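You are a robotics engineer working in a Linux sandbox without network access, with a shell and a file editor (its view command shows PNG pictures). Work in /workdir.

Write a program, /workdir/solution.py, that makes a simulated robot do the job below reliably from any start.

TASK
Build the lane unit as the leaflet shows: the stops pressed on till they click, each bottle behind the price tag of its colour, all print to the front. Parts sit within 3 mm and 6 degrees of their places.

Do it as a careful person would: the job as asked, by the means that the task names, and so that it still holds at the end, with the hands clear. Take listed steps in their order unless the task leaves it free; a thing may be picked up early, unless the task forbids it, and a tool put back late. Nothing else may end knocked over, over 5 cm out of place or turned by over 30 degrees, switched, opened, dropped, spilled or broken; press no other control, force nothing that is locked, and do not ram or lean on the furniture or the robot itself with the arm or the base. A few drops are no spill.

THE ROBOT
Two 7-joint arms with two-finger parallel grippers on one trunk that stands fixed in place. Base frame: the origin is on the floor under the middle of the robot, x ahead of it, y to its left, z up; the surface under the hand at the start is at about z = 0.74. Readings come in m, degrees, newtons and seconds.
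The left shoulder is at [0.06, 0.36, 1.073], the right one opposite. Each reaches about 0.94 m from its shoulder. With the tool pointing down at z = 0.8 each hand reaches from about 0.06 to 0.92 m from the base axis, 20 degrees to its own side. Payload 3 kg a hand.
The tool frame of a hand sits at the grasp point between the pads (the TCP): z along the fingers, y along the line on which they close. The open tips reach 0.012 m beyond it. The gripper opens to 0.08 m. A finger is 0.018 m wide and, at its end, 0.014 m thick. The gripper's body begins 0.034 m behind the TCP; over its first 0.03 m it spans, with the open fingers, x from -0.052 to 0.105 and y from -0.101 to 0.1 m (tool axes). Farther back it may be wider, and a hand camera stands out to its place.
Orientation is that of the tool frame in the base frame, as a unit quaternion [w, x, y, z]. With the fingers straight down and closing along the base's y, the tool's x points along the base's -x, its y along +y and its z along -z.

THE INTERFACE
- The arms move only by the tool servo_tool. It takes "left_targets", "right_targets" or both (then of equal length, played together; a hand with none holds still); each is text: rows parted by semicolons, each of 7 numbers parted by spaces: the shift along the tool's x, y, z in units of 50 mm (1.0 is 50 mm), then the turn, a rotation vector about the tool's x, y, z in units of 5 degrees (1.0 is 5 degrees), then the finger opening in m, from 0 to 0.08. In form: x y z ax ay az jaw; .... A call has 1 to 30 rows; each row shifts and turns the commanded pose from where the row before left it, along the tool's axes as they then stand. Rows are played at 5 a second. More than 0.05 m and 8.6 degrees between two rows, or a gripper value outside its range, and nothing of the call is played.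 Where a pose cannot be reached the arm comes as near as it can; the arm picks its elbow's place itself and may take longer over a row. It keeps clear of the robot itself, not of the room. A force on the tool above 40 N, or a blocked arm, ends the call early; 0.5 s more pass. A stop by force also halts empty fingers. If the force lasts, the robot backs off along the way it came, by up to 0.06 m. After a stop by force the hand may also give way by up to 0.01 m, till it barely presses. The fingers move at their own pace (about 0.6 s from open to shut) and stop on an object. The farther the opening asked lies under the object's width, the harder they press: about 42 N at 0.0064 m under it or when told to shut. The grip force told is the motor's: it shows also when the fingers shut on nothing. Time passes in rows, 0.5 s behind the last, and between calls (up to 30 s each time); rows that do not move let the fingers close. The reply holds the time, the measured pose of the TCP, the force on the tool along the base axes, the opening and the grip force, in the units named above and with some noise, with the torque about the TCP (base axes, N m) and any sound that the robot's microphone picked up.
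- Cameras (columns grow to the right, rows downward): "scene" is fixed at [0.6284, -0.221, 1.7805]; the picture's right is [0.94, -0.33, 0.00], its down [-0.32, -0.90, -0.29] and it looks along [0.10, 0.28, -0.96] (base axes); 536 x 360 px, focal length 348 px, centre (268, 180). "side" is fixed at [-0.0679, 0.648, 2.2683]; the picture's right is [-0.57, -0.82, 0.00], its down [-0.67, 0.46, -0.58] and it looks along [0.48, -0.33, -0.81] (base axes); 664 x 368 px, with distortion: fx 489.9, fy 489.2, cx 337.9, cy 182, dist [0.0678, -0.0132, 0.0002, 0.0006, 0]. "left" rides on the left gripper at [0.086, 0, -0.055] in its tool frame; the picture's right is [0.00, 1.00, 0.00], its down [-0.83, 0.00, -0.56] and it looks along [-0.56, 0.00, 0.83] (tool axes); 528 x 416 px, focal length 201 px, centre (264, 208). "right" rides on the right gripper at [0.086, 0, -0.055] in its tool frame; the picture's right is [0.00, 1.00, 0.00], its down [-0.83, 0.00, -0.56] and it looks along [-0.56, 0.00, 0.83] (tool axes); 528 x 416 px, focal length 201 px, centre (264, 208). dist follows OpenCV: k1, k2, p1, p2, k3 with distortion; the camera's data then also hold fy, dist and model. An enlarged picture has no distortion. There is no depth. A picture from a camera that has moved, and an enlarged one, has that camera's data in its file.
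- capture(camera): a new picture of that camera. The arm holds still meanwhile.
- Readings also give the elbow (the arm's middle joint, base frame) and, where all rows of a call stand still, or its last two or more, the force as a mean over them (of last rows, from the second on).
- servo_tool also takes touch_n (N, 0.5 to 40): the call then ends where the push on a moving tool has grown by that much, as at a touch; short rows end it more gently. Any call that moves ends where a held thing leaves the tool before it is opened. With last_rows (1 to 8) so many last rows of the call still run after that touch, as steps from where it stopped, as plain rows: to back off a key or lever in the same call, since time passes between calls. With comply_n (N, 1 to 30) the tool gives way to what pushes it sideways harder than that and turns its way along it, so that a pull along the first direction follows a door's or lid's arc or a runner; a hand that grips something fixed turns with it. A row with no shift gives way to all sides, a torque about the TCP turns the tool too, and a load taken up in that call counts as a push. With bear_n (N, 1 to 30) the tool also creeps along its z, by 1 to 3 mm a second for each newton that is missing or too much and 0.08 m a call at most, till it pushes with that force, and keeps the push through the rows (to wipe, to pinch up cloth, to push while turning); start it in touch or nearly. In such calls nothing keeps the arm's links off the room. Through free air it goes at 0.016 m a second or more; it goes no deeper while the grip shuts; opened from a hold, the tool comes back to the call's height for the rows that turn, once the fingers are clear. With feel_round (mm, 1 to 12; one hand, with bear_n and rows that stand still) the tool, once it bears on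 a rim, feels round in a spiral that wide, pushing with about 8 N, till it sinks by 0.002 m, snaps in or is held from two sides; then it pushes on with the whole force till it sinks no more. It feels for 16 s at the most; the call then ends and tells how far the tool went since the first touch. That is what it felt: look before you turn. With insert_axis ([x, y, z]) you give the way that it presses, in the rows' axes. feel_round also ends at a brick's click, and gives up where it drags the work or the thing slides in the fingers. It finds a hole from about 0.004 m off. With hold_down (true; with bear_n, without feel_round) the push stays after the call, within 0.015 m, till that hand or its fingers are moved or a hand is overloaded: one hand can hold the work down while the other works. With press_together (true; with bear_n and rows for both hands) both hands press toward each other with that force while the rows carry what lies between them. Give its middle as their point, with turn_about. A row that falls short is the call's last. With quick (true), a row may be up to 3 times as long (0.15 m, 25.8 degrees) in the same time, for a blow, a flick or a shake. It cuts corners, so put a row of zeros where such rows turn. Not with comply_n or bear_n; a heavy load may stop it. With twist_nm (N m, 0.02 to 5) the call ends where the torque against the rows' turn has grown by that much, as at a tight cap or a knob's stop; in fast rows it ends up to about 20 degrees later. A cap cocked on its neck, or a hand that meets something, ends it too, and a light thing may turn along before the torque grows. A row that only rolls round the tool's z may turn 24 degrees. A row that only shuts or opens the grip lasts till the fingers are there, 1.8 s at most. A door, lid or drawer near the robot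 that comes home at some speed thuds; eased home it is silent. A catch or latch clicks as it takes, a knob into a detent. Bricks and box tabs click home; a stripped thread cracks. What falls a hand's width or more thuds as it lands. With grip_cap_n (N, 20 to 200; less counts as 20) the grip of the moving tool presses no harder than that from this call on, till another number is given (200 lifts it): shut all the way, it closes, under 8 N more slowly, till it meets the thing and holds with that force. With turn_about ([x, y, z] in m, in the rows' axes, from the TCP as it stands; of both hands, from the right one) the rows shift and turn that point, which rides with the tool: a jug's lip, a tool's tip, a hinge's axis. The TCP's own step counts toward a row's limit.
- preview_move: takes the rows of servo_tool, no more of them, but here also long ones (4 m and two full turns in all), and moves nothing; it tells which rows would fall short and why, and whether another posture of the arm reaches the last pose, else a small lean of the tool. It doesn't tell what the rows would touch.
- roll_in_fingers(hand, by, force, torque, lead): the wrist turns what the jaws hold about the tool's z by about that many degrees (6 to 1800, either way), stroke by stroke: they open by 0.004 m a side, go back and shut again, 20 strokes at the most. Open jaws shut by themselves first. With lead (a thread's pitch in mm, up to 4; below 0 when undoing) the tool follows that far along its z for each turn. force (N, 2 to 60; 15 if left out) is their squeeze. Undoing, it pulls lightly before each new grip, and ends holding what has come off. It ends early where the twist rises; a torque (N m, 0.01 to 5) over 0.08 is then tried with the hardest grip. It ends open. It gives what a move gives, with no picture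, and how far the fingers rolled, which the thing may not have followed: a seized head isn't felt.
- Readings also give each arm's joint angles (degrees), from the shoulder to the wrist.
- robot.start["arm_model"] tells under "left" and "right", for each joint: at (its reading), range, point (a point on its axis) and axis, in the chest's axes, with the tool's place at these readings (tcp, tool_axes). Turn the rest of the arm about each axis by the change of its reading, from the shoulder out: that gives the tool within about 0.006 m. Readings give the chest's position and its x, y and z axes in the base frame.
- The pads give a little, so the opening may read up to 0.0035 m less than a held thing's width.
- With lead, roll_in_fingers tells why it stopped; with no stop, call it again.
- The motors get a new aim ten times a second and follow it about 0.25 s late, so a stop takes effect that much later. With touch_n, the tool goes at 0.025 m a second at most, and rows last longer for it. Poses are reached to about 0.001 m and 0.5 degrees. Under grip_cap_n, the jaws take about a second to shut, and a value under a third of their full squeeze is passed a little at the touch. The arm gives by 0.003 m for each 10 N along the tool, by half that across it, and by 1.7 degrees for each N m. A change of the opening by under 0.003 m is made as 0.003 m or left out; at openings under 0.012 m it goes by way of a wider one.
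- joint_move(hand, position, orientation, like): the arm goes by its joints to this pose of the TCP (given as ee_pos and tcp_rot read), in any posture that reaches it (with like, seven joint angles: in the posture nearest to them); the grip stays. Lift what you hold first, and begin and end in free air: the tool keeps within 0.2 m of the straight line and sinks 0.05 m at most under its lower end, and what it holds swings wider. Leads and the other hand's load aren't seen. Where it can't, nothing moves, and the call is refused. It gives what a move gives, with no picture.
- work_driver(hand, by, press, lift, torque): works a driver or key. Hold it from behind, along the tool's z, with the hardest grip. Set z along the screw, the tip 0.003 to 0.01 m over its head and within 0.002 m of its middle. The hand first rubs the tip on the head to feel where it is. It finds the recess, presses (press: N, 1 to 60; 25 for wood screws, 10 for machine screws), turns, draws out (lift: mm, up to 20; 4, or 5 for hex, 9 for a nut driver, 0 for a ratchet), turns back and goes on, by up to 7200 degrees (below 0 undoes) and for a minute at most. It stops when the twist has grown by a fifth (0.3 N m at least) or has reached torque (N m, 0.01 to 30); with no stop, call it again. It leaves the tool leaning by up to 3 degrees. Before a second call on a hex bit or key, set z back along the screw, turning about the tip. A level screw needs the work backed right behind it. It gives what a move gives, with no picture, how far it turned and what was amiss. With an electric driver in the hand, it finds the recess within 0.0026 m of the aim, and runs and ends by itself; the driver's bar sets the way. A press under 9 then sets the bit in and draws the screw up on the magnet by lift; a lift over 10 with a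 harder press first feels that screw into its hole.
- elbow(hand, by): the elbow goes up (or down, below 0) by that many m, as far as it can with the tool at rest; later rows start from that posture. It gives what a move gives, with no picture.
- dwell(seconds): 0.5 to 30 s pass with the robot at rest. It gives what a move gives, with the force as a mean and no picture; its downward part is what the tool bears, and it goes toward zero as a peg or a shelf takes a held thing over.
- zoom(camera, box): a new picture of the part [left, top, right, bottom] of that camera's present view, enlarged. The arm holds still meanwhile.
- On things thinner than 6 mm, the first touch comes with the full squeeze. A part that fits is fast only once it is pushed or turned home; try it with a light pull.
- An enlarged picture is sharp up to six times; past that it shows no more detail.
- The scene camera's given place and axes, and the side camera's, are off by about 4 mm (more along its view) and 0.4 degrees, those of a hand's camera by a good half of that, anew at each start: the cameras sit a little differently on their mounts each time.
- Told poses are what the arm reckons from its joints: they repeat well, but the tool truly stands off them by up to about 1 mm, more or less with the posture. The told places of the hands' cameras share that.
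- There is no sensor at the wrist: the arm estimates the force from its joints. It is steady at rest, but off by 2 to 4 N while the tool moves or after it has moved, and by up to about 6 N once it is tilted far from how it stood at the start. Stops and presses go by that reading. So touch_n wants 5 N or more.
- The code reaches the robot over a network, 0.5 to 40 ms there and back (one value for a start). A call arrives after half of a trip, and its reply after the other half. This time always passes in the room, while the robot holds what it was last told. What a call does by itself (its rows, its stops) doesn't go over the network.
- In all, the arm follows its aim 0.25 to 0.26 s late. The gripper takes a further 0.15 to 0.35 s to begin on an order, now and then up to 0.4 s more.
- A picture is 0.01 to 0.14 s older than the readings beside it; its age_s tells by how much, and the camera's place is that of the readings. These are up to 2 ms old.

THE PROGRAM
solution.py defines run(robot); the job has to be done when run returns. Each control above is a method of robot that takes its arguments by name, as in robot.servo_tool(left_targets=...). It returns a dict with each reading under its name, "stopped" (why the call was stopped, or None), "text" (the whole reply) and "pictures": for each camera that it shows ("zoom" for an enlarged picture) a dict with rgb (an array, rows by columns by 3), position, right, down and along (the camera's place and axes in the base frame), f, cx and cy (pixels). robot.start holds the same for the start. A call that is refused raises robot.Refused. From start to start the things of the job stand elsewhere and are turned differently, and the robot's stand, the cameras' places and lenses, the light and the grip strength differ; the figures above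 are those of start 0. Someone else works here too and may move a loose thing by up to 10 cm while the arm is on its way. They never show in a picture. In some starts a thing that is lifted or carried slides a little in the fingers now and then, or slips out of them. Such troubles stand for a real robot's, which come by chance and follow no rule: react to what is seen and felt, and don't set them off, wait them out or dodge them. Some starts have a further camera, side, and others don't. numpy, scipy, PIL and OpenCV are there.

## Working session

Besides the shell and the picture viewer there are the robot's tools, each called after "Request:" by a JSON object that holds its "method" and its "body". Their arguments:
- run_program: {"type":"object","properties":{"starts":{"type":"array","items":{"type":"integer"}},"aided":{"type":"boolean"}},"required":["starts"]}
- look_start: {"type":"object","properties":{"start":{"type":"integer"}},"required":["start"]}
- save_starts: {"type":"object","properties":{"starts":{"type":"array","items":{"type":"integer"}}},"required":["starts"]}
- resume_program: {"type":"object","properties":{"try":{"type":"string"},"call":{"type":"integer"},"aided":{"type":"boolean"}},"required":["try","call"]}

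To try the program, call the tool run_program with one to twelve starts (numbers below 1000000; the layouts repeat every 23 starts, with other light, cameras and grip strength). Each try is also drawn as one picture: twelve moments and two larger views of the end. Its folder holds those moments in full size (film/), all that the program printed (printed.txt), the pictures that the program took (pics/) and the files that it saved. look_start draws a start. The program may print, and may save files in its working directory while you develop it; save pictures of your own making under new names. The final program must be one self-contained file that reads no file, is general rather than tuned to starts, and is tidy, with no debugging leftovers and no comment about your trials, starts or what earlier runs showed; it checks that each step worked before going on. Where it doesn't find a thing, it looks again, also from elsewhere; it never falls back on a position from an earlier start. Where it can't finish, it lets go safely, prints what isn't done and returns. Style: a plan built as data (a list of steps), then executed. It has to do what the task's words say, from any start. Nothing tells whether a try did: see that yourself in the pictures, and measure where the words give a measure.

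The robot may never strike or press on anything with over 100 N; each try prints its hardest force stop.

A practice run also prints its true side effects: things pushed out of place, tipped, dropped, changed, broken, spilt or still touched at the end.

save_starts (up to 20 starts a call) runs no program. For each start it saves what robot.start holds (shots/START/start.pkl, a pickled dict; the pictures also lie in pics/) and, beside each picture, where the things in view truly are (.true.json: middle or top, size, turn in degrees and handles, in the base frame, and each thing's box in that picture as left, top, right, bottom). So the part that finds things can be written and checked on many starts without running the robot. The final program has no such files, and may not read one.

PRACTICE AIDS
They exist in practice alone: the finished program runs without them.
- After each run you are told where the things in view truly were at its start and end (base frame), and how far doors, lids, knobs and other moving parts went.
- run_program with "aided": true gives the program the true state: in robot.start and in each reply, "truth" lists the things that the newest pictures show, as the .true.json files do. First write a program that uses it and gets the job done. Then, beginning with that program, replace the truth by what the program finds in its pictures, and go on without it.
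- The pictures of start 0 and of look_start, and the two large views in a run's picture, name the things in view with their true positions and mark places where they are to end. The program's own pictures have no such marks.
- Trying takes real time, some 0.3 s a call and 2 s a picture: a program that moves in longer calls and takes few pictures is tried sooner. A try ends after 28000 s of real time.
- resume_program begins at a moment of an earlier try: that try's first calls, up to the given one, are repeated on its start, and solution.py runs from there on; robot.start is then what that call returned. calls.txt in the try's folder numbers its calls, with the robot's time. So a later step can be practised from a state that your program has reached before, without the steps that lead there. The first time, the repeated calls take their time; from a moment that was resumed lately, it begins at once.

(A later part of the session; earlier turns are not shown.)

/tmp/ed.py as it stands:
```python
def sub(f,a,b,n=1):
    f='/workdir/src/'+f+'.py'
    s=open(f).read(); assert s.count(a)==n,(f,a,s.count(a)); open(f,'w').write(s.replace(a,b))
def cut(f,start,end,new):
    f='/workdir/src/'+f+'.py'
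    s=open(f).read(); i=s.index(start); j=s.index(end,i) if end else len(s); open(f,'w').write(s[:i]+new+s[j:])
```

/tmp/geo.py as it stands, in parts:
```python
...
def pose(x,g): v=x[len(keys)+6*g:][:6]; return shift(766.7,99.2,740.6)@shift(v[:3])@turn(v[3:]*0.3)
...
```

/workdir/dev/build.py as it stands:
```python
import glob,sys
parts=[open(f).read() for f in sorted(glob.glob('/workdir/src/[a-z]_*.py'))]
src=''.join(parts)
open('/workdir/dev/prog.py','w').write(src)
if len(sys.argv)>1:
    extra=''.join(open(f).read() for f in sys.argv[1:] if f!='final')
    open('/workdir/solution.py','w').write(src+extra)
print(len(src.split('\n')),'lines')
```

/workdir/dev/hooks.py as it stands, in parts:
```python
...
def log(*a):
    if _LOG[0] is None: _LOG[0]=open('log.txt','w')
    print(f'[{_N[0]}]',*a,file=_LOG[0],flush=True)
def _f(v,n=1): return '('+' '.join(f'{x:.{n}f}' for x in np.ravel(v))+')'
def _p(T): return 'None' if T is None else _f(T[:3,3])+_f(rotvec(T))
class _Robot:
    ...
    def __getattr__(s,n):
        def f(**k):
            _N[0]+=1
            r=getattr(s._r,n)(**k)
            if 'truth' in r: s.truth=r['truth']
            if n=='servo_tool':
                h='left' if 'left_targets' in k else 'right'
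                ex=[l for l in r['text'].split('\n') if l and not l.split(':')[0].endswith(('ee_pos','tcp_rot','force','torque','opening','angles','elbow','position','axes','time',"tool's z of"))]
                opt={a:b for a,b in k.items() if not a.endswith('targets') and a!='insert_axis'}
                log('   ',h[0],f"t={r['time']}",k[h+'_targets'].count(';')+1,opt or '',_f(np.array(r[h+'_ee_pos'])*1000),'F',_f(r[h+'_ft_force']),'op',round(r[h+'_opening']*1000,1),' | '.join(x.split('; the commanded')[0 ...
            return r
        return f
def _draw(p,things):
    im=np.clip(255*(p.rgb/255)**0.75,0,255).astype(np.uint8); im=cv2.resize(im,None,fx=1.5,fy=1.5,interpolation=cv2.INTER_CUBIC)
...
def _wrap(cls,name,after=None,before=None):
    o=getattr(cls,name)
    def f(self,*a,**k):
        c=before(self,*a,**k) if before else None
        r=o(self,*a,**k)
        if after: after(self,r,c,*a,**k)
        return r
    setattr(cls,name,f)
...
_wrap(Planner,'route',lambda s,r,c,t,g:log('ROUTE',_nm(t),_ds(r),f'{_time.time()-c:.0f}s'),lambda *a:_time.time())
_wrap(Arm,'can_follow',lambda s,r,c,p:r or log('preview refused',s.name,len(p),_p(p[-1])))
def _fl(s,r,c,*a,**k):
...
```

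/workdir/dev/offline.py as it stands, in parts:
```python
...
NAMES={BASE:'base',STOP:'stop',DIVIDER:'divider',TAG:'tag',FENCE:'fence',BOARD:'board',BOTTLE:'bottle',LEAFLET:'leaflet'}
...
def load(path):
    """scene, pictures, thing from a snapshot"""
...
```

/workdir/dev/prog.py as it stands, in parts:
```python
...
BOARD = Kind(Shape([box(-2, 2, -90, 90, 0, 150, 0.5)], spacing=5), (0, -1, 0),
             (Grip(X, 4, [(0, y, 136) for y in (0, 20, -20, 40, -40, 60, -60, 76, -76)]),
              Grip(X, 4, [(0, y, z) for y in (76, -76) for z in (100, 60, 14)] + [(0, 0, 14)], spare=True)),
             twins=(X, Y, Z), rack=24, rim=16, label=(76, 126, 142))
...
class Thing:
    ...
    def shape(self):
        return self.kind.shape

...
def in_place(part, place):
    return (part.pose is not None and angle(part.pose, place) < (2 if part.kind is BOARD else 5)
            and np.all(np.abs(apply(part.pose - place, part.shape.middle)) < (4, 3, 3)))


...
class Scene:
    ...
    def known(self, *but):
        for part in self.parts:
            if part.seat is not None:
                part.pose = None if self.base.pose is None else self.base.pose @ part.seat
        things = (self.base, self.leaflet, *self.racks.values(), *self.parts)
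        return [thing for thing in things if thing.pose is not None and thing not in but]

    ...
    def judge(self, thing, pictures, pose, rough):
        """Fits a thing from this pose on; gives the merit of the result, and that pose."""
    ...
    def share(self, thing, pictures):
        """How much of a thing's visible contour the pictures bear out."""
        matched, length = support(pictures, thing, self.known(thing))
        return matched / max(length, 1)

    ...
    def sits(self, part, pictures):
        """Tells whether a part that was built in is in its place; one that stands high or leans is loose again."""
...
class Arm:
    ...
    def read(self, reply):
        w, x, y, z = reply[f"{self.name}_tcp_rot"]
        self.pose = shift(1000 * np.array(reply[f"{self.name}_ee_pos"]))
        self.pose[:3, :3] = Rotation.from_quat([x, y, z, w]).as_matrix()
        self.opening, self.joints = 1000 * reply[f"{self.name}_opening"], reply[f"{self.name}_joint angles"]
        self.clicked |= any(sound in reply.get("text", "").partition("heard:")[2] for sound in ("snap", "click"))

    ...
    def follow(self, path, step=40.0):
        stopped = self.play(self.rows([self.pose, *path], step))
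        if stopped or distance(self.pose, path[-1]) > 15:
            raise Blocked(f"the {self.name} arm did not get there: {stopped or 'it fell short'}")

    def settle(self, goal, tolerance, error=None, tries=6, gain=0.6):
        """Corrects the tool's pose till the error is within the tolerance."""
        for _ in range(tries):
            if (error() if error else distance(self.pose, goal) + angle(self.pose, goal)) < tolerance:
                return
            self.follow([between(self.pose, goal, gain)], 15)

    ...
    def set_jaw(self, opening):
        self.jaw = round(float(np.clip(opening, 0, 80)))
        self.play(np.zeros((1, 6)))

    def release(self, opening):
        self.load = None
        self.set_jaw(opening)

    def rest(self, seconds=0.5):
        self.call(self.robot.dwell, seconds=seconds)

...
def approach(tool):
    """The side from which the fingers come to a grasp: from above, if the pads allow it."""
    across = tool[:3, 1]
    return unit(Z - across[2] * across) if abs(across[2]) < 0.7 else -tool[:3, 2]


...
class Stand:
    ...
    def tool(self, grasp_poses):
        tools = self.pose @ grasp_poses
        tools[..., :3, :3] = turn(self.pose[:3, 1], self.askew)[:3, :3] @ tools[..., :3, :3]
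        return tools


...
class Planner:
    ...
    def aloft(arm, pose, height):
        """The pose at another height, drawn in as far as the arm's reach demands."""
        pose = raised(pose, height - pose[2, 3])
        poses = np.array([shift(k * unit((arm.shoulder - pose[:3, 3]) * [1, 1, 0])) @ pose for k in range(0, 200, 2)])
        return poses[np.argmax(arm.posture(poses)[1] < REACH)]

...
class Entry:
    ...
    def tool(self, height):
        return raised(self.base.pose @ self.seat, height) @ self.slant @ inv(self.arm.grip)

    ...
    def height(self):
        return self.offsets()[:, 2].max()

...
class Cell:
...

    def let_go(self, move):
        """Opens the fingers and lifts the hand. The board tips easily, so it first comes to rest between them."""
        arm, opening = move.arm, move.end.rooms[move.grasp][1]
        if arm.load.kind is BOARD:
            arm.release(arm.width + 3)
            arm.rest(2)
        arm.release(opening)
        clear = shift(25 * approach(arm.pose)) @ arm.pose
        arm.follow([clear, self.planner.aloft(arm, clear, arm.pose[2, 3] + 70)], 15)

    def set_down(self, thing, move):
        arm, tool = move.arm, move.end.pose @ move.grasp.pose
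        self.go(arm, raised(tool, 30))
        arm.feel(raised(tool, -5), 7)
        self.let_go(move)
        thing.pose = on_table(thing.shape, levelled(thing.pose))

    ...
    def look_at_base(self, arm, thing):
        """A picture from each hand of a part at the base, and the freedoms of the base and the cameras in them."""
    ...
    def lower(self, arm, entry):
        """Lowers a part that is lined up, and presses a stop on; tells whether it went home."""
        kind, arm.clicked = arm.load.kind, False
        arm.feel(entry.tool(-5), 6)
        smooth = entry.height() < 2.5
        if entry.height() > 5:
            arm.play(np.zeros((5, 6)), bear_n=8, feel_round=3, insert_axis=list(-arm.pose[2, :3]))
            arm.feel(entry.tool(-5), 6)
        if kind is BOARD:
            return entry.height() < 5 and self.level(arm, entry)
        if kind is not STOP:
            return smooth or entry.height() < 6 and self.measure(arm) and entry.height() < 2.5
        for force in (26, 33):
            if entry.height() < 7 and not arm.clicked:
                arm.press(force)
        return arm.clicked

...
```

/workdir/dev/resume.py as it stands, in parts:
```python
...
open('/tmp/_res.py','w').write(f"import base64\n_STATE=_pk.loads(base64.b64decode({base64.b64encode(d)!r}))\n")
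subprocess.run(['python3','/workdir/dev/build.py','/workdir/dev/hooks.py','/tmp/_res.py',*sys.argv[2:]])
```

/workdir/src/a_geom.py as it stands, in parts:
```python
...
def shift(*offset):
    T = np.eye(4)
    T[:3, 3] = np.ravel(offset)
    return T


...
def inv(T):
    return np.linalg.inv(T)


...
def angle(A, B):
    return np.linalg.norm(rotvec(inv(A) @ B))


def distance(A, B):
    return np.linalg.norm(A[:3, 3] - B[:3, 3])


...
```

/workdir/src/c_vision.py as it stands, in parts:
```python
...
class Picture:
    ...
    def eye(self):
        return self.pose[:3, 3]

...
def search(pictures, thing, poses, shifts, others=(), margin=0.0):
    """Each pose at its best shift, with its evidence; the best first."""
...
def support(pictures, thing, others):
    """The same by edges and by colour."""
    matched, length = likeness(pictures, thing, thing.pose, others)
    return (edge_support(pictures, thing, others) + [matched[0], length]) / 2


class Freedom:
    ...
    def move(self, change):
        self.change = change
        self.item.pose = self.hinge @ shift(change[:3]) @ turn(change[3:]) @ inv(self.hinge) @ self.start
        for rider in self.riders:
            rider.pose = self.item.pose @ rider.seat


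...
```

```bash
cd /workdir && cat > /tmp/e4.py <<'E'
exec(open('/tmp/ed.py').read())
cut('g_cell','    def let_go(self, move):','    def set_down(','''    def balance(self, arm, board, opening):
        """The board stands free only if it is let go quite upright, so the fingers right it till it stays."""
        seat, place = board.seat, arm.pose
        for _ in range(8):
            arm.release(arm.width + 3)
            arm.rest(2)
            arm.set_jaw(opening)
            arm.rest()
            pictures, freedoms = self.look_at_base(arm, board)
            if not freedoms or self.scene.sits(board, pictures) or board.pose is None:
                return
            fault, back = inv(self.scene.base.pose @ seat) @ board.pose, self.scene.base.pose[:3, 0]
            board.seat = seat
            if np.abs(fault[:3, 3]).max() > 3 or angle(fault, np.eye(4)) > 5:
                return
            place = shift(-0.7 * np.sign(fault[0, 2]) * back) @ place
            arm.settle(place, 0.2, lambda: abs((arm.pose - place)[:3, 3] @ back), gain=1.0)
            arm.set_jaw(0)
        arm.set_jaw(opening)

    def let_go(self, move):
        arm, opening = move.arm, move.end.rooms[move.grasp][1]
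        if arm.load.kind is BOARD and move.final:
            self.balance(arm, arm.load, opening)
        else:
            arm.release(opening)
        clear = shift(25 * approach(arm.pose)) @ arm.pose
        arm.follow([clear, self.planner.aloft(arm, clear, arm.pose[2, 3] + 70)], 15)

''')
sub('d_scene','(2 if part.kind is BOARD else 5)','(1.5 if part.kind is BOARD else 5)')
E
python3 /tmp/e4.py; python3 - <<'E'
s=open('/workdir/dev/hooks.py').read()
s=s.replace("""round(r[h+'_opening']*1000,1),""","""round(r[h+'_opening']*1000,1),'j',_f(r[h+'_joint angles'][:3],0),""")
s=s.replace("""            return r
        return f
""","""            if n=='joint_move': log('joint_move',k['hand'],_f(r[k['hand']+'_joint angles'],0),r['stopped'])
            if n=='preview_move' and 'fall short' in r['text']: log('preview',r['text'][:170])
            return r
        return f
""")
s=s.replace("""_wrap(Arm,'can_follow',lambda s,r,c,p:r or log('preview refused',s.name,len(p),_p(p[-1])))""","""_wrap(Arm,'unwind',lambda s,r,c:log('UNWIND',s.name,c,_f(s.joints,0)),lambda s:_f(s.joints,0))""")
open('/workdir/dev/hooks.py','w').write(s)
E
python3 dev/build.py dev/hooks.py; dev/lg 018_start16 | grep -n -A40 'PASS' | sed -n 1,70p | cut -c1-200
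```

```text
1898 lines
91:[206] ROUTE divider/white left 92 (39 11 24) w48 lean16 r615 q8 -> lean68 r557 q2 PASS (0 0 43) w4 2s
92-[211] check divider/white sup 0.89 e 0.97 len 5.0 moved (-0.1 -0.8 0.1)(-1.3 -0.1 0.3) TRUTH d(-1.3 0.3 2.1) yaw 114.0 tilt 90
93-[214] TROUBLE the fingers do not get hold of the part
94-[215] ===== left divider 570s
95:[215] ROUTE divider/white left 95 (36 12 24) w48 lean0 r557 q-172 -> lean58 r480 q-97 PASS (0 0 38) w4 2s
96-[218] check divider/white sup 0.73 e 0.97 len 5.2 moved (1.2 -0.9 0.3)(-0.1 -0.1 1.7) TRUTH d(-0.2 0.1 1.2) yaw 114.0 tilt 90
97-[221] TROUBLE the fingers do not get hold of the part
98-[222] ===== middle left divider 581s
99-[222] ROUTE divider/white left 2 (12 0 38) w4 lean10 r513 q11 -> lean10 r668 q23 final 0s
100-[227] check divider/white sup 0.71 e 0.80 len 5.2 moved (0.1 -4.8 -2.8)(-2.2 -1.0 0.7) TRUTH d(-0.6 2.9 -2.7) yaw 114.0 tilt 90
101-[227] check divider/white sup 0.83 e 0.97 len 3.0 moved (0.1 -0.6 -0.0)(0.0 -0.0 -0.0) TRUTH d(-1.0 1.0 0.0) yaw -90.0 tilt 0
102-[234]   felt False part on base (-100.0 202.1 51.0)(0.3 -0.1 0.2) from (-100.0 201.9 6.5)(0.0 -0.0 0.1)
103-[237]   felt False part on base (13.0 27.4 39.8)(-0.1 0.0 0.2) from (13.6 27.7 66.0)(-0.2 0.0 0.0)
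104-[240] register True sup 0.72 e 0.72 len 15.7 (764.6 51.1 739.5)(-0.0 -0.0 0.2) ['(-0.40 -0.42 0.17 -0.01 -0.09 -0.01)'] TRUTH d(-0.4 1.1 -0.5) yaw -90.0 tilt 0
105-[240] in_hand divider/white sup 0.79 e 0.96 len 6.2 slid (-0.7 -0.0 -0.4)(0.1 0.1 -0.0) on base (13.3 28.3 39.9)(-0.2 0.2 0.2) 
106-[242]   felt False part on base (13.4 27.4 33.2)(0.2 -0.3 -0.4) from (13.5 27.9 40.0)(-0.3 0.2 -0.3)
107-[251]   felt True part on base (13.0 27.3 14.3)(0.3 -0.3 0.4) from (13.0 28.2 32.7)(-0.0 0.5 -0.2)
108-[255] register True sup 0.73 e 0.72 len 17.5 (764.4 51.0 739.7)(-0.0 0.0 0.2) ['(-0.34 -0.42 0.06 -0.03 -0.11 -0.03)'] TRUTH d(-0.6 1.0 -0.3) yaw -90.0 tilt 0
109-[255] sits divider/white True sup 0.87 e 0.89 len 7.7 ->  (13.3 28.1 14.3)(0.2 0.2 0.4) TRUTH d(-0.4 1.0 -0.0) yaw -90.0 tilt 0
110-[255] ===== right divider 623s
111:[255] ROUTE divider/white left 111 (36 12 24) w48 lean3 r549 q5 -> lean48 r546 q38 PASS (-33 0 26) w4 1s
112-[260] check divider/white sup 0.88 e 0.97 len 5.2 moved (-1.1 4.7 2.6)(2.0 1.0 -2.0) TRUTH d(-1.3 0.4 1.2) yaw 114.0 tilt 90
113-[263] TROUBLE the fingers do not get hold of the part
114-[264] ===== left divider 633s
115-[273] find divider/white sup 0.79 e 0.94 len 9.2 (665.1 299.2 746.1)(7.4 0.4 0.3)  ODD 7s TRUTH d(0.3 1.1 -0.1) yaw -90.0 tilt 7
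116-[282] find divider/white sup 0.83 e 0.87 len 9.2 (665.0 299.6 745.9)(7.7 0.0 0.3)  ODD 11s TRUTH d(0.1 1.3 -0.4) yaw -90.0 tilt 7
117-[282] ROUTE divider/white left 1 (0 0 38) w4 lean0 r527 q6 -> lean0 r668 q18 final 0s
118-[287] check divider/white sup 0.89 e 0.98 len 5.2 moved (-0.0 0.5 0.2)(0.8 0.1 -0.9) TRUTH d(-1.3 0.3 1.3) yaw 114.0 tilt 90
119-[287] check divider/white sup 0.86 e 0.98 len 4.4 moved (0.1 -0.8 0.1)(-0.5 -1.0 0.3) TRUTH d(-0.3 0.7 -0.3) yaw -90.0 tilt 7
120-[294]   felt False part on base (-98.7 247.9 51.5)(0.3 -0.1 0.4) from (-98.4 248.1 6.3)(7.2 -1.0 0.3)
121-[297]   felt False part on base (13.2 83.8 40.0)(-0.3 0.2 0.0) from (13.3 83.6 65.2)(0.1 -0.2 0.0)
122-[300] register True sup 0.74 e 0.74 len 15.5 (764.6 50.5 739.8)(-0.0 -0.0 0.2) ['(-0.23 -0.35 -0.36 -0.03 -0.18 -0.02)'] TRUTH d(-0.4 0.5 -0.2) yaw -90.0 tilt 0
123-[300] in_hand divider/white sup 0.68 e 0.84 len 5.7 slid (0.5 -0.0 -0.3)(0.1 -0.0 0.0) on base (12.2 84.3 40.4)(-0.4 0.3 0.1) 
124-[302]   felt False part on base (13.2 84.3 33.4)(-0.0 -0.1 0.0) from (13.4 83.7 40.3)(-0.0 -0.1 0.0)
125-[303]   felt True part on base (13.7 84.1 14.1)(-0.0 -0.1 0.0) from (13.2 84.3 33.4)(-0.0 -0.1 0.0)
126-[307] register True sup 0.72 e 0.69 len 15.5 (764.6 51.1 739.4)(-0.1 -0.0 0.2) ['(-1.01 0.14 0.30 0.03 -0.04 -0.05)'] TRUTH d(-0.4 1.1 -0.6) yaw -90.0 tilt 0
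127-[307] sits divider/white True sup 0.82 e 0.82 len 7.3 ->  (13.3 84.0 14.3)(-0.3 0.1 0.2) TRUTH d(-0.4 1.4 -0.4) yaw -90.0 tilt 1
128-[307] ===== right divider 706s
129:[307] ROUTE divider/white left 120 (39 11 24) w48 lean16 r615 q-173 -> lean56 r524 q-145 PASS (0 0 43) w4 2s
130-[312] check divider/white sup 0.64 e 0.96 len 5.2 moved (0.4 -1.0 0.1)(-0.6 -0.2 2.2) TRUTH d(-0.9 0.2 0.5) yaw 114.0 tilt 90
131-[316]   felt False part on base (-107.9 300.6 65.7)(90.1 2.5 4.7) from (-106.2 300.4 21.4)(90.2 2.6 4.6)
132-[323] in_hand divider/white sup 0.61 e 0.68 len 8.3 slid (-2.9 0.2 1.2)(-0.0 -1.1 -0.6) on base (-120.9 -42.0 172.3)(34.2 19.5 33.4) 
133-[332] ROUTE divider/white right 8 (-0 0 43) w4 - -> lean10 r675 q26 final 0s
134-[337]   felt False part on base (12.3 -84.6 40.7)(0.3 0.1 0.0) from (13.6 -83.4 65.3)(0.1 0.0 -0.0)
135-[340] register True sup 0.66 e 0.68 len 14.4 (764.3 50.2 739.8)(-0.0 0.0 0.2) ['(-0.40 -0.91 0.04 0.11 -0.03 0.13)'] TRUTH d(-0.7 0.3 -0.2) yaw -90.0 tilt 0
136-[340] in_hand divider/white sup 0.75 e 0.81 len 5.6 slid (-4.6 -0.1 1.2)(1.0 -0.1 0.0) on base (17.8 -84.3 38.8)(-0.8 0.0 -0.1) 
137-[342]   felt False part on base (13.4 -82.8 33.3)(-0.1 0.0 -0.1) from (13.2 -84.5 39.2)(-0.2 -0.1 0.2)
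138-[345] register True sup 0.67 e 0.69 len 13.8 (764.2 50.3 739.7)(-0.0 0.0 0.2) ['(-0.35 -0.93 0.02 0.09 0.00 0.13)'] TRUTH d(-0.8 0.3 -0.3) yaw -90.0 tilt 0
139-[345] in_hand divider/white sup 0.80 e 0.89 len 5.4 slid (-0.1 0.1 0.1)(0.1 0.2 -0.1) on base (13.6 -83.2 33.1)(-0.3 0.3 -0.0) 
140-[347]   felt False part on base (12.9 -84.8 33.6)(0.0 -0.1 -0.1) from (12.8 -84.0 35.8)(0.0 -0.1 -0.1)
141-[354]   felt True part on base (13.2 -84.2 23.2)(0.1 0.3 -0.4) from (13.0 -84.1 32.0)(-0.2 0.2 -0.0)
142-[356]   felt True part on base (13.0 -84.5 15.9)(0.2 1.9 -0.7) from (12.7 -84.4 15.8)(-0.0 2.4 -0.6)
143-[359] register True sup 0.66 e 0.66 len 12.6 (763.9 50.1 739.7)(-0.0 0.0 0.1) ['(0.00 -1.01 -0.10 0.12 -0.06 0.13)'] TRUTH d(-1.1 0.1 -0.3) yaw -90.0 tilt 0
144-[359] in_hand divider/white sup 0.92 e 0.98 len 3.6 slid (-0.0 0.0 0.0)(-0.2 0.6 -0.0) on base (12.8 -84.2 15.9)(0.2 2.5 -0.4) 
145-[360]   felt False part on base (13.4 -83.9 41.7)(0.2 1.8 -0.1) from (12.8 -84.2 15.9)(0.2 2.5 -0.4)
146-[363] register True sup 0.68 e 0.69 len 14.5 (764.0 49.9 739.7)(-0.0 0.0 0.1) ['(-0.34 -0.91 -0.03 0.16 -0.03 0.10)'] TRUTH d(-1.0 -0.1 -0.3) yaw -90.0 tilt 0
147-[363] in_hand divider/white sup 0.79 e 0.85 len 5.7 slid (0.3 0.0 -0.2)(-0.2 -0.1 -0.1) on base (13.0 -83.7 41.9)(0.4 1.7 0.0) 
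148-[365]   felt False part on base (13.4 -84.1 32.2)(-0.1 -0.1 -0.1) from (13.1 -84.2 43.7)(-0.1 -0.1 -0.1)
149-[366]   felt True part on base (13.5 -83.5 23.3)(-0.1 0.1 -0.1) from (13.4 -84.1 32.2)(-0.1 -0.1 -0.1)
150-[368]   felt True part on base (12.8 -83.8 16.6)(0.1 1.7 -0.6) from (12.5 -83.7 16.6)(-0.0 2.0 -0.6)
151-[371] register True sup 0.66 e 0.66 len 12.6 (763.8 50.0 739.5)(0.0 0.0 0.0) ['(0.18 -0.92 -0.04 0.12 -0.05 0.12)'] TRUTH d(-1.2 0.0 -0.5) yaw -90.0 tilt 0
152-[371] in_hand divider/white sup 0.90 e 0.94 len 3.7 slid (-0.2 0.0 0.2)(0.2 0.7 0.0) on base (12.9 -84.3 16.3)(-0.3 2.4 -0.3) 
153-[372]   felt False part on base (13.7 -84.0 42.0)(-0.3 1.7 -0.0) from (12.9 -84.3 16.3)(-0.3 2.4 -0.3)
154-[375] register True sup 0.68 e 0.70 len 14.5 (763.9 49.8 739.7)(-0.0 0.0 -0.0) ['(-0.30 -0.71 -0.06 0.17 -0.02 0.08)'] TRUTH d(-1.1 -0.2 -0.3) yaw -90.0 tilt 0
155-[375] in_hand divider/white sup 0.82 e 0.89 len 5.7 slid (0.2 -0.0 -0.2)(0.1 0.0 0.1) on base (13.4 -83.9 41.5)(-0.3 1.8 -0.0) 
156-[377]   felt False part on base (13.4 -83.1 32.2)(-0.1 -0.1 -0.2) from (12.8 -84.2 43.8)(-0.1 0.0 -0.2)
157-[379]   felt True part on base (13.1 -84.1 23.8)(0.0 0.0 -0.2) from (13.2 -84.0 33.5)(-0.1 -0.1 -0.2)
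158-[381]   felt True part on base (12.7 -84.3 16.5)(0.1 2.0 -0.7) from (12.7 -84.3 16.5)(-0.3 2.3 -0.6)
159-[384] register True sup 0.66 e 0.66 len 12.5 (763.6 49.7 739.7)(-0.0 0.0 -0.2) ['(-0.05 -0.96 -0.30 0.12 -0.06 0.12)'] TRUTH d(-0.4 -0.3 -0.3) yaw -90.0 tilt 0
160-[384] in_hand divider/white sup 0.89 e 0.95 len 3.7 slid (-0.0 0.1 0.2)(0.3 0.6 0.0) on base (12.8 -84.3 16.2)(-0.4 2.6 -0.4) 
```

```bash
cd /workdir && cat > /tmp/e5.py <<'E'
exec(open('/tmp/ed.py').read())
sub('g_cell','''insert_axis=list(-arm.pose[2, :3]))
''','''insert_axis=list(-arm.pose[2, :3]))
            arm.follow([entry.tool(entry.height())], 15)
''')
E
python3 /tmp/e5.py; dev/lg 018_start16 195 222; dev/lg 018_start16 258 264;  dev/lg 018_start16 310 317
```

```text
[195]     l t=276.7 1  (789.0 22.4 796.9) F (0.3 0.3 2.6) op 12.0 
[196]     l t=278.4 6  (788.9 23.6 867.2) F (0.0 1.5 0.1) op 12.0 
[198] register True sup 0.76 e 0.73 len 17.2 (764.5 51.3 739.6)(-0.0 0.0 0.2) ['(-0.85 -0.17 -0.34 0.01 -0.13 0.03)'] TRUTH d(-0.5 1.3 -0.4) yaw -90.0 tilt 0
[198] sits divider/white True sup 0.83 e 0.77 len 7.5 ->  (12.7 -28.2 14.6)(-0.5 0.2 0.1) TRUTH d(-0.6 1.5 0.2) yaw -90.0 tilt 0
[198] ===== right divider 550s
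[198] ROUTE divider/white left 8 (12 0 43) w4 lean25 r471 q8 -> lean25 r681 q36 final 0s
[200]     r t=281.1 5  (607.0 -234.3 1002.3) F (0.7 -0.9 3.5) op 39.0 
[202]     l t=283.6 10  (674.8 297.3 870.4) F (2.0 -0.9 0.2) op 24.0 
[203] find divider/white sup 0.73 e 0.81 len 3.6 (707.4 292.7 740.0)(0.0 0.0 -179.1)   1s TRUTH d(42.4 -2.3 -6.0) yaw -90.0 tilt 7
[203] check divider/white sup 0.73 e 0.81 len 3.6 moved (43.6 -5.9 -6.0)(0.0 0.0 -179.4) TRUTH d(42.4 -2.3 -6.0) yaw -90.0 tilt 7
[203] ROUTE divider/white left 14 (12 0 43) w4 lean25 r649 q6 -> lean25 r681 q-144 final 0s
[205]     l t=287.5 9  (695.4 292.9 869.3) F (0.1 1.8 0.2) op 16.0 
[206] find divider/white sup 0.89 e 0.98 len 5.2 (656.7 351.3 763.0)(91.5 4.6 3.4)  ODD 1s TRUTH d(-1.2 0.4 2.4) yaw 114.0 tilt 90
[206] check divider/white sup 0.89 e 0.98 len 5.2 moved (49.8 -59.4 23.0)(5.4 -127.2 -123.8) TRUTH d(-1.2 0.4 2.4) yaw 114.0 tilt 90
[206] ROUTE divider/white left 92 (39 11 24) w48 lean16 r615 q8 -> lean68 r557 q2 PASS (0 0 43) w4 2s
[208]     r t=292.1 12  (499.5 -419.5 1050.4) F (2.2 -0.1 -0.2) op 39.0 
[210]     l t=295.0 4  (698.0 329.1 870.6) F (-0.5 0.4 -1.8) op 67.7 
[211] check divider/white sup 0.89 e 0.97 len 5.0 moved (-0.1 -0.8 0.1)(-1.3 -0.1 0.3) TRUTH d(-1.3 0.3 2.1) yaw 114.0 tilt 90
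[212]     l t=297.2 4  (697.8 330.3 818.1) F (0.2 -0.6 -0.8) op 67.7 
[213]     l t=298.6 10 {'touch_n': 7} (698.3 331.0 808.3) F (0.4 1.5 1.9) op 67.7 stopped in row 4 (left hand): TOUCH
[214]     l t=299.3 1  (696.9 330.4 817.5) F (1.0 0.7 -2.0) op 67.7 
[214] TROUBLE the fingers do not get hold of the part
[215]     l t=302.5 13 {'touch_n': 15} (696.9 330.3 878.5) F (-0.1 1.1 -1.4) op 67.7 
[215] ===== left divider 570s
[215] ROUTE divider/white left 95 (36 12 24) w48 lean0 r557 q-172 -> lean58 r480 q-97 PASS (0 0 38) w4 2s
[217]     l t=309.4 25  (694.6 330.2 870.5) F (-0.5 1.6 1.2) op 67.7 
[218] check divider/white sup 0.73 e 0.97 len 5.2 moved (1.2 -0.9 0.3)(-0.1 -0.1 1.7) TRUTH d(-0.2 0.1 1.2) yaw 114.0 tilt 90
[219]     l t=310.9 4  (695.4 329.6 818.7) F (1.1 0.2 0.2) op 67.7 
[220]     l t=312.3 10 {'touch_n': 7} (695.9 330.3 806.3) F (-0.3 -0.8 2.0) op 67.7 stopped in row 4 (left hand): TOUCH
[221]     l t=313.0 1  (694.7 329.8 818.0) F (0.2 0.4 0.9) op 67.7 
[221] TROUBLE the fingers do not get hold of the part
[222]     l t=316.1 13 {'touch_n': 15} (695.1 329.4 878.3) F (0.0 0.6 1.1) op 67.7 
[222] ===== middle left divider 581s
[222] ROUTE divider/white left 2 (12 0 38) w4 lean10 r513 q11 -> lean10 r668 q23 final 0s
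[259]     l t=360.7 9  (695.9 334.9 869.8) F (-0.8 0.3 -0.5) op 59.8 
[260] check divider/white sup 0.88 e 0.97 len 5.2 moved (-1.1 4.7 2.6)(2.0 1.0 -2.0) TRUTH d(-1.3 0.4 1.2) yaw 114.0 tilt 90
[261]     l t=362.3 4  (695.1 330.4 817.4) F (-1.8 -0.4 0.4) op 67.8 
[262]     l t=363.7 10 {'touch_n': 7} (695.9 330.7 806.1) F (-1.8 1.7 -0.1) op 67.8 stopped in row 5 (left hand): TOUCH
[263]     l t=364.4 1  (693.2 330.0 817.8) F (-0.5 0.0 -0.9) op 67.8 
[263] TROUBLE the fingers do not get hold of the part
[264]     l t=367.5 13 {'touch_n': 15} (693.3 330.2 877.2) F (0.0 1.5 -0.6) op 67.8 
[264] ===== left divider 633s
[311]     l t=435.9 24  (698.6 330.7 870.8) F (0.5 -0.2 1.1) op 67.5 
[312] check divider/white sup 0.64 e 0.96 len 5.2 moved (0.4 -1.0 0.1)(-0.6 -0.2 2.2) TRUTH d(-0.9 0.2 0.5) yaw 114.0 tilt 90
[313]     l t=437.5 4  (698.1 329.8 817.6) F (0.6 0.7 -0.2) op 67.5 
[314]     l t=440.2 10 {'touch_n': 7} (696.4 331.0 771.9) F (-0.4 0.6 0.1) op 67.5 stopped in row 10 (left hand): TOUCH
[315]     l t=441.8 1  (696.3 330.9 771.9) F (-1.1 0.0 -1.2) op 46.7 
[316]     l t=444.4 10 {'touch_n': 18} (696.0 330.7 816.9) F (-0.5 0.2 0.3) op 46.7 
[316]   felt False part on base (-107.9 300.6 65.7)(90.1 2.5 4.7) from (-106.2 300.4 21.4)(90.2 2.6 4.6)
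```

View /workdir/runs/018_start16/o211_check.jpg

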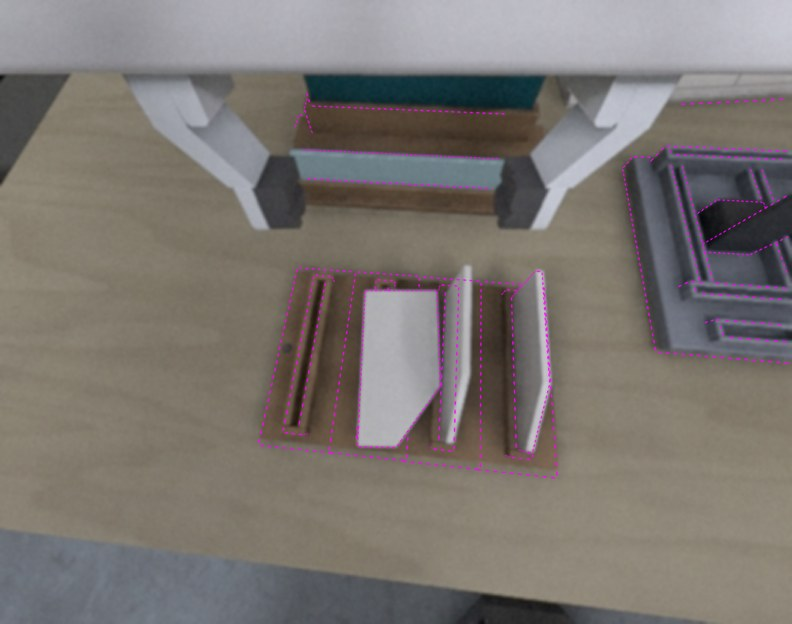

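```bash
cd /workdir && python3 dev/build.py && cat > /tmp/t17.py <<'E'
import sys; sys.path.insert(0,'/workdir/dev')
from offline import *
import glob
from multiprocessing import Pool
def job(f):
    S,pics,t=load(f); out=[]
    if t is None or t.pose is None: return out
    for p in S.known():
        if p.kind.grips and p.seat is None and distance(p.pose,t.pose)<200:
            b=p.pose
            merit,p.pose=max((S.judge(p,pics,b,r) for r in (False,True)),key=lambda x:x[0])
            if merit>-np.inf: out.append((NAMES[p.kind],bool(p.sunk),p is t,f.split('/',3)[3],S.share(p,pics),distance(b,p.pose),angle(b,p.pose),support(pics,p,S.known(p))[1]/p.shape.extent))
            p.pose=b
    return out
if __name__=='__main__':
    fs=glob.glob(f'/workdir/runs/018*/s*_check.pkl')
    R=[x for r in Pool(2).map(job,fs,4) for x in r]
    for key in sorted({x[:3] for x in R}):
        r=[x for x in R if x[:3]==key]; v=np.array([x[4:] for x in r])
        print(key,len(r),'share',np.percentile(v[:,0],[0,5,50]).round(2),'dist',np.percentile(v[:,1],[50,95,100]).round(1),'ang',np.percentile(v[:,2],[50,95,100]).round(1))
        for x in r:
            if x[4]<0.5 or x[5]>3: print('      ',x[3],np.round(x[4:],2))
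E
time OMP_NUM_THREADS=1 OPENBLAS_NUM_THREADS=1 python3 /tmp/t17.py
```

```text
1899 lines
('board', False, True) 8 share [0.38 0.39 0.53] dist [ 2.8 15.2 15.6] ang [1.4 4.3 4.9]
       018_start18/s566_check.pkl [0.6  3.79 1.65 3.96]
       018_start15/s546_check.pkl [0.38 1.   1.41 4.38]
       018_start15/s509_check.pkl [ 0.72 15.63  3.2   4.04]
       018_start15/s543_check.pkl [ 0.78 14.27  4.89  5.62]
       018_start15/s512_check.pkl [0.4  2.68 1.43 3.92]
('board', True, False) 8 share [0.78 0.79 0.81] dist [1.2 2.9 2.9] ang [0.4 1.1 1.3]
('board', True, True) 3 share [0.58 0.58 0.59] dist [0.7 1.7 1.9] ang [0.4 0.5 0.5]
('bottle', False, False) 101 share [0.49 0.56 0.71] dist [0.  0.1 0.2] ang [0.  0.7 1.6]
       018_start15/s278_check.pkl [0.49 0.04 0.16 5.84]
('bottle', False, True) 28 share [0.41 0.47 0.77] dist [1.6 2.9 5.1] ang [1.  2.6 2.9]
       018_start19/s785_check.pkl [0.41 1.61 2.92 8.18]
       018_start19/s682_check.pkl [0.7  5.11 0.72 8.18]
       018_start13/s530_check.pkl [0.44 1.81 1.18 5.08]
('divider', False, False) 2 share [0.71 0.72 0.8 ] dist [0.5 0.9 0.9] ang [0.5 0.8 0.8]
('divider', False, True) 7 share [0.42 0.49 0.78] dist [ 1.1 11.2 13.7] ang [1.4 2.8 3. ]
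       018_start16/s206_check.pkl [ 0.42 13.7   0.94  5.37]
       018_start16/s260_check.pkl [0.88 5.44 3.01 5.19]
('divider', True, False) 57 share [0.65 0.76 0.87] dist [0.8 1.9 4.9] ang [0.1 0.5 0.7]
       018_start16/s179_check.pkl [0.71 4.95 0.07 2.99]
('divider', True, True) 36 share [0.39 0.77 0.91] dist [ 0.7  2.3 13.6] ang [0.1 0.6 2.5]
       018_start16/s203_check.pkl [ 0.39 13.57  2.47  4.45]
('fence', False, True) 7 share [0.86 0.87 0.91] dist [1.7 2.2 2.3] ang [0.1 0.3 0.3]
('fence', True, False) 17 share [0.88 0.89 0.93] dist [0.7 1.8 2.5] ang [0.2 0.5 0.6]
('fence', True, True) 8 share [0.86 0.86 0.88] dist [1.2 1.9 2. ] ang [0.1 0.4 0.5]
('stop', False, False) 29 share [0.58 0.62 0.79] dist [0.  0.1 0.5] ang [0.  0.3 2.1]
('stop', False, True) 51 share [0.6  0.68 0.87] dist [1.2 2.4 5.3] ang [0.3 2.4 3.2]
       018_start16/s113_check.pkl [0.94 5.25 0.2  7.46]
       018_start10/s151_check.pkl [0.9  3.37 0.09 5.21]
('tag', False, True) 8 share [0.63 0.64 0.84] dist [0.5 1.4 1.5] ang [0.2 3.2 4.6]
('tag', True, False) 136 share [0.37 0.49 0.74] dist [1.1 3.2 5. ] ang [0.5 1.7 4.8]
       018_start15/s086_check.pkl [0.44 1.22 0.6  8.03]
       018_start15/s045_check.pkl [0.49 1.26 0.96 7.92]
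       018_start16/s019_check.pkl [0.45 0.98 2.54 8.03]
       018_start16/s068_check.pkl [0.37 1.57 0.53 2.71]
       018_start19/s084_check.pkl [0.46 4.14 0.69 7.81]
       018_start19/s084_check.pkl [0.4  4.49 0.77 7.81]
       018_start19/s051_check.pkl [0.52 3.84 0.62 7.92]
       018_start19/s051_check.pkl [0.53 3.63 0.15 7.81]
       018_start19/s253_check.pkl [0.68 3.07 0.29 7.81]
       018_start19/s101_check.pkl [0.44 5.03 1.59 7.81]
       018_start10/s054_check.pkl [0.85 3.47 0.19 2.56]
       018_start10/s115_check.pkl [0.48 2.41 4.77 3.56]
       018_start8/s113_check.pkl [0.64 4.38 0.08 7.81]
('tag', True, True) 27 share [0.71 0.71 0.83] dist [0.7 2.8 3.6] ang [0.3 1.2 1.7]
       018_start19/s316_check.pkl [0.71 3.62 0.25 5.15]
       018_start19/s253_check.pkl [0.75 3.14 0.39 8.06]
real	0m22.102s
user	0m41.988s
sys	0m1.358s
```

```bash
cd /workdir && dev/lg 018_start16 | awk '{n=substr($1,2)+0} n>=140 && n<=198' | cut -c1-180
```

```text
[141] ===== left divider 475s
[141] ROUTE divider/white left 1 (0 0 38) w4 lean0 r523 q2 -> lean0 r668 q18 final 0s
[146] check divider/white sup 0.76 e 0.94 len 4.4 moved (0.3 -0.2 0.0)(-0.0 -0.0 0.1) TRUTH d(-1.0 0.2 0.0) yaw -90.0 tilt 0
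[154]   felt False part on base (-100.3 293.4 51.9)(0.1 0.2 -0.3) from (-100.0 293.3 6.7)(0.1 0.0 0.2)
[156] TROUBLE the part slipped out of the fingers
[156] ===== middle left divider 491s
[165] find divider/white sup 0.88 e 0.90 len 13.0 (657.2 351.6 760.1)(90.3 3.9 4.0)  ODD 5s TRUTH d(-0.7 0.7 -0.0) yaw 114.0 tilt 90
[174] find divider/white sup 0.87 e 0.83 len 13.2 (656.9 351.7 759.5)(89.6 3.7 4.0)  ODD 3s TRUTH d(-1.0 0.8 -0.4) yaw 114.0 tilt 90
[174] ROUTE divider/white NONE 0s
[174] TROUBLE no grasp suits the part
[174] ===== middle right divider 516s
[174] ROUTE divider/white left 3 (12 0 43) w4 lean20 r478 q-3 -> lean20 r666 q30 final 0s
[179] check divider/white sup 0.87 e 0.96 len 4.4 moved (0.3 -0.2 0.0)(-0.0 -0.0 -0.3) TRUTH d(-1.3 0.0 0.0) yaw -90.0 tilt 0
[185]   felt False part on base (-100.6 337.4 51.2)(0.2 0.1 -0.0) from (-100.2 338.1 6.8)(0.1 0.0 0.1)
[188]   felt False part on base (12.9 -27.3 39.3)(-0.2 -0.1 -0.1) from (13.2 -28.8 67.0)(-0.3 -0.1 -0.2)
[191] register True sup 0.73 e 0.73 len 13.2 (764.5 50.8 739.5)(0.0 -0.0 0.2) ['(-0.60 -0.35 -0.41 0.02 -0.09 0.01)'] TRUTH d(-0.6 0.8 -0.5) yaw -90.0 tilt 0
[191] in_hand divider/white sup 0.81 e 0.98 len 5.7 slid (-0.5 0.0 0.4)(0.1 0.0 -0.1) on base (13.7 -28.0 39.4)(-0.4 -0.1 0.1) 
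[193]   felt False part on base (13.4 -27.9 33.1)(0.0 0.1 -0.1) from (13.7 -27.9 39.6)(0.0 0.1 -0.1)
[194]   felt True part on base (13.4 -28.2 14.3)(0.4 -0.3 -0.0) from (13.4 -27.9 33.1)(0.0 0.1 -0.1)
[198] register True sup 0.76 e 0.73 len 17.2 (764.5 51.3 739.6)(-0.0 0.0 0.2) ['(-0.85 -0.17 -0.34 0.01 -0.13 0.03)'] TRUTH d(-0.5 1.3 -0.4) yaw -90.0 tilt 0
[198] sits divider/white True sup 0.83 e 0.77 len 7.5 ->  (12.7 -28.2 14.6)(-0.5 0.2 0.1) TRUTH d(-0.6 1.5 0.2) yaw -90.0 tilt 0
[198] ===== right divider 550s
[198] ROUTE divider/white left 8 (12 0 43) w4 lean25 r471 q8 -> lean25 r681 q36 final 0s
```

```bash
cd /workdir && grep -H '\] check ' runs/01[2-8]*/log.txt | python3 -c "
import sys,re
for l in sys.stdin:
    m=re.search(r'moved (None|\(([^)]*)\))',l)
    if not m: continue
    if m.group(1)=='None' or sum(float(x)**2 for x in m.group(2).split())>100: print(l[5:190].rstrip())
"
```

```text
012_start1/log.txt:[94] check stop/black sup 0.84 e 0.92 len 5.2 moved (12.9 -0.9 -0.7)(0.0 -0.0 0.4)
012_start1/log.txt:[446] check board/teal sup 0.51 e 0.65 len 3.7 moved (0.6 20.9 -0.0)(0.0 -0.0 0.7)
012_start1/log.txt:[448] check board/teal sup 0.60 e 0.91 len 3.7 moved (0.2 -22.7 0.2)(0.0 0.0 -0.6)
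012_start1/log.txt:[450] check board/teal sup 0.48 e 0.61 len 3.7 moved (-0.5 27.0 -0.1)(0.0 -0.0 0.7)
012_start1/log.txt:[452] check board/teal sup 0.60 e 0.91 len 3.7 moved (-0.1 -25.8 0.2)(0.0 0.0 -0.7)
012_start1/log.txt:[454] check board/teal sup 0.47 e 0.66 len 5.2 moved (-0.3 27.4 -0.1)(0.0 -0.1 0.6)
012_start1/log.txt:[458] check board/teal sup 0.57 e 0.87 len 3.7 moved (0.1 -24.7 0.3)(0.0 0.0 -0.6)
012_start2/log.txt:[78] check stop/black sup 0.47 e 0.74 len 5.2 moved (11.3 3.4 -0.1)(0.0 -0.0 13.1)
012_start4/log.txt:[80] check stop/black sup 0.89 e 0.92 len 5.2 moved (12.1 -0.0 -0.6)(-0.0 -0.0 0.5)
012_start4/log.txt:[595] check board/teal sup 0.44 e 0.62 len 3.3 moved (-0.7 75.1 -0.5)(0.0 -0.0 -179.1)
012_start5/log.txt:[37] check stop/black sup 0.74 e 0.81 len 6.6 moved (1.0 50.4 -19.6)(3.0 0.0 0.0)
012_start5/log.txt:[66] check stop/black sup 0.55 e 0.75 len 5.7 moved (12.1 -2.9 -0.2)(-0.0 -0.0 -14.1)
012_start6/log.txt:[79] check stop/black sup 0.66 e 0.92 len 5.2 moved (12.2 -0.4 -0.5)(0.0 -0.0 0.2)
015_start1/log.txt:[619] check board/teal sup 0.37 e 0.45 len 3.6 moved (-5.4 11.1 0.0)(0.0 0.0 -1.2) TRUTH d(-14.7 54.9 -14.0) yaw -90.0 tilt 3
015_start1/log.txt:[622] check board/teal sup 0.37 e 0.45 len 3.5 moved (19.5 30.0 -0.0)(0.0 -0.0 19.2) TRUTH d(-25.1 89.1 -14.0) yaw -90.0 tilt 3
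015_start1/log.txt:[625] check board/teal LOST moved None
015_start1/log.txt:[679] check board/teal sup 0.47 e 0.46 len 2.6 moved (-48.2 -209.9 -0.0)(-0.0 0.0 0.3) TRUTH d(-24.3 -187.2 -14.0) yaw -90.0 tilt 3
015_start1/log.txt:[684] check board/teal LOST moved None
015_start14/log.txt:[612] check board/teal sup 0.40 e 0.48 len 2.8 moved (-271.3 -303.1 2.0)(-40.0 83.4 40.0) TRUTH d(-206.7 -262.7 -87.0) yaw -90.0 tilt 3
015_start2/log.txt:[719] check board/teal LOST moved None
018_start15/log.txt:[509] check board/teal sup 0.72 e 0.81 len 4.0 moved (1.5 15.0 -4.3)(-2.7 0.4 -1.6) TRUTH d(2.8 17.5 -5.9) yaw -90.0 tilt 3
018_start15/log.txt:[512] check board/teal LOST moved None
018_start15/log.txt:[543] check board/teal sup 0.78 e 0.89 len 5.6 moved (6.5 11.5 -5.4)(-3.2 0.1 -3.7) TRUTH d(6.0 15.8 -6.1) yaw -90.0 tilt 3
018_start15/log.txt:[546] check board/teal LOST moved None
018_start16/log.txt:[203] check divider/white sup 0.73 e 0.81 len 3.6 moved (43.6 -5.9 -6.0)(0.0 0.0 -179.4) TRUTH d(42.4 -2.3 -6.0) yaw -90.0 tilt 7
018_start16/log.txt:[206] check divider/white sup 0.89 e 0.98 len 5.2 moved (49.8 -59.4 23.0)(5.4 -127.2 -123.8) TRUTH d(-1.2 0.4 2.4) yaw 114.0 tilt 90
```

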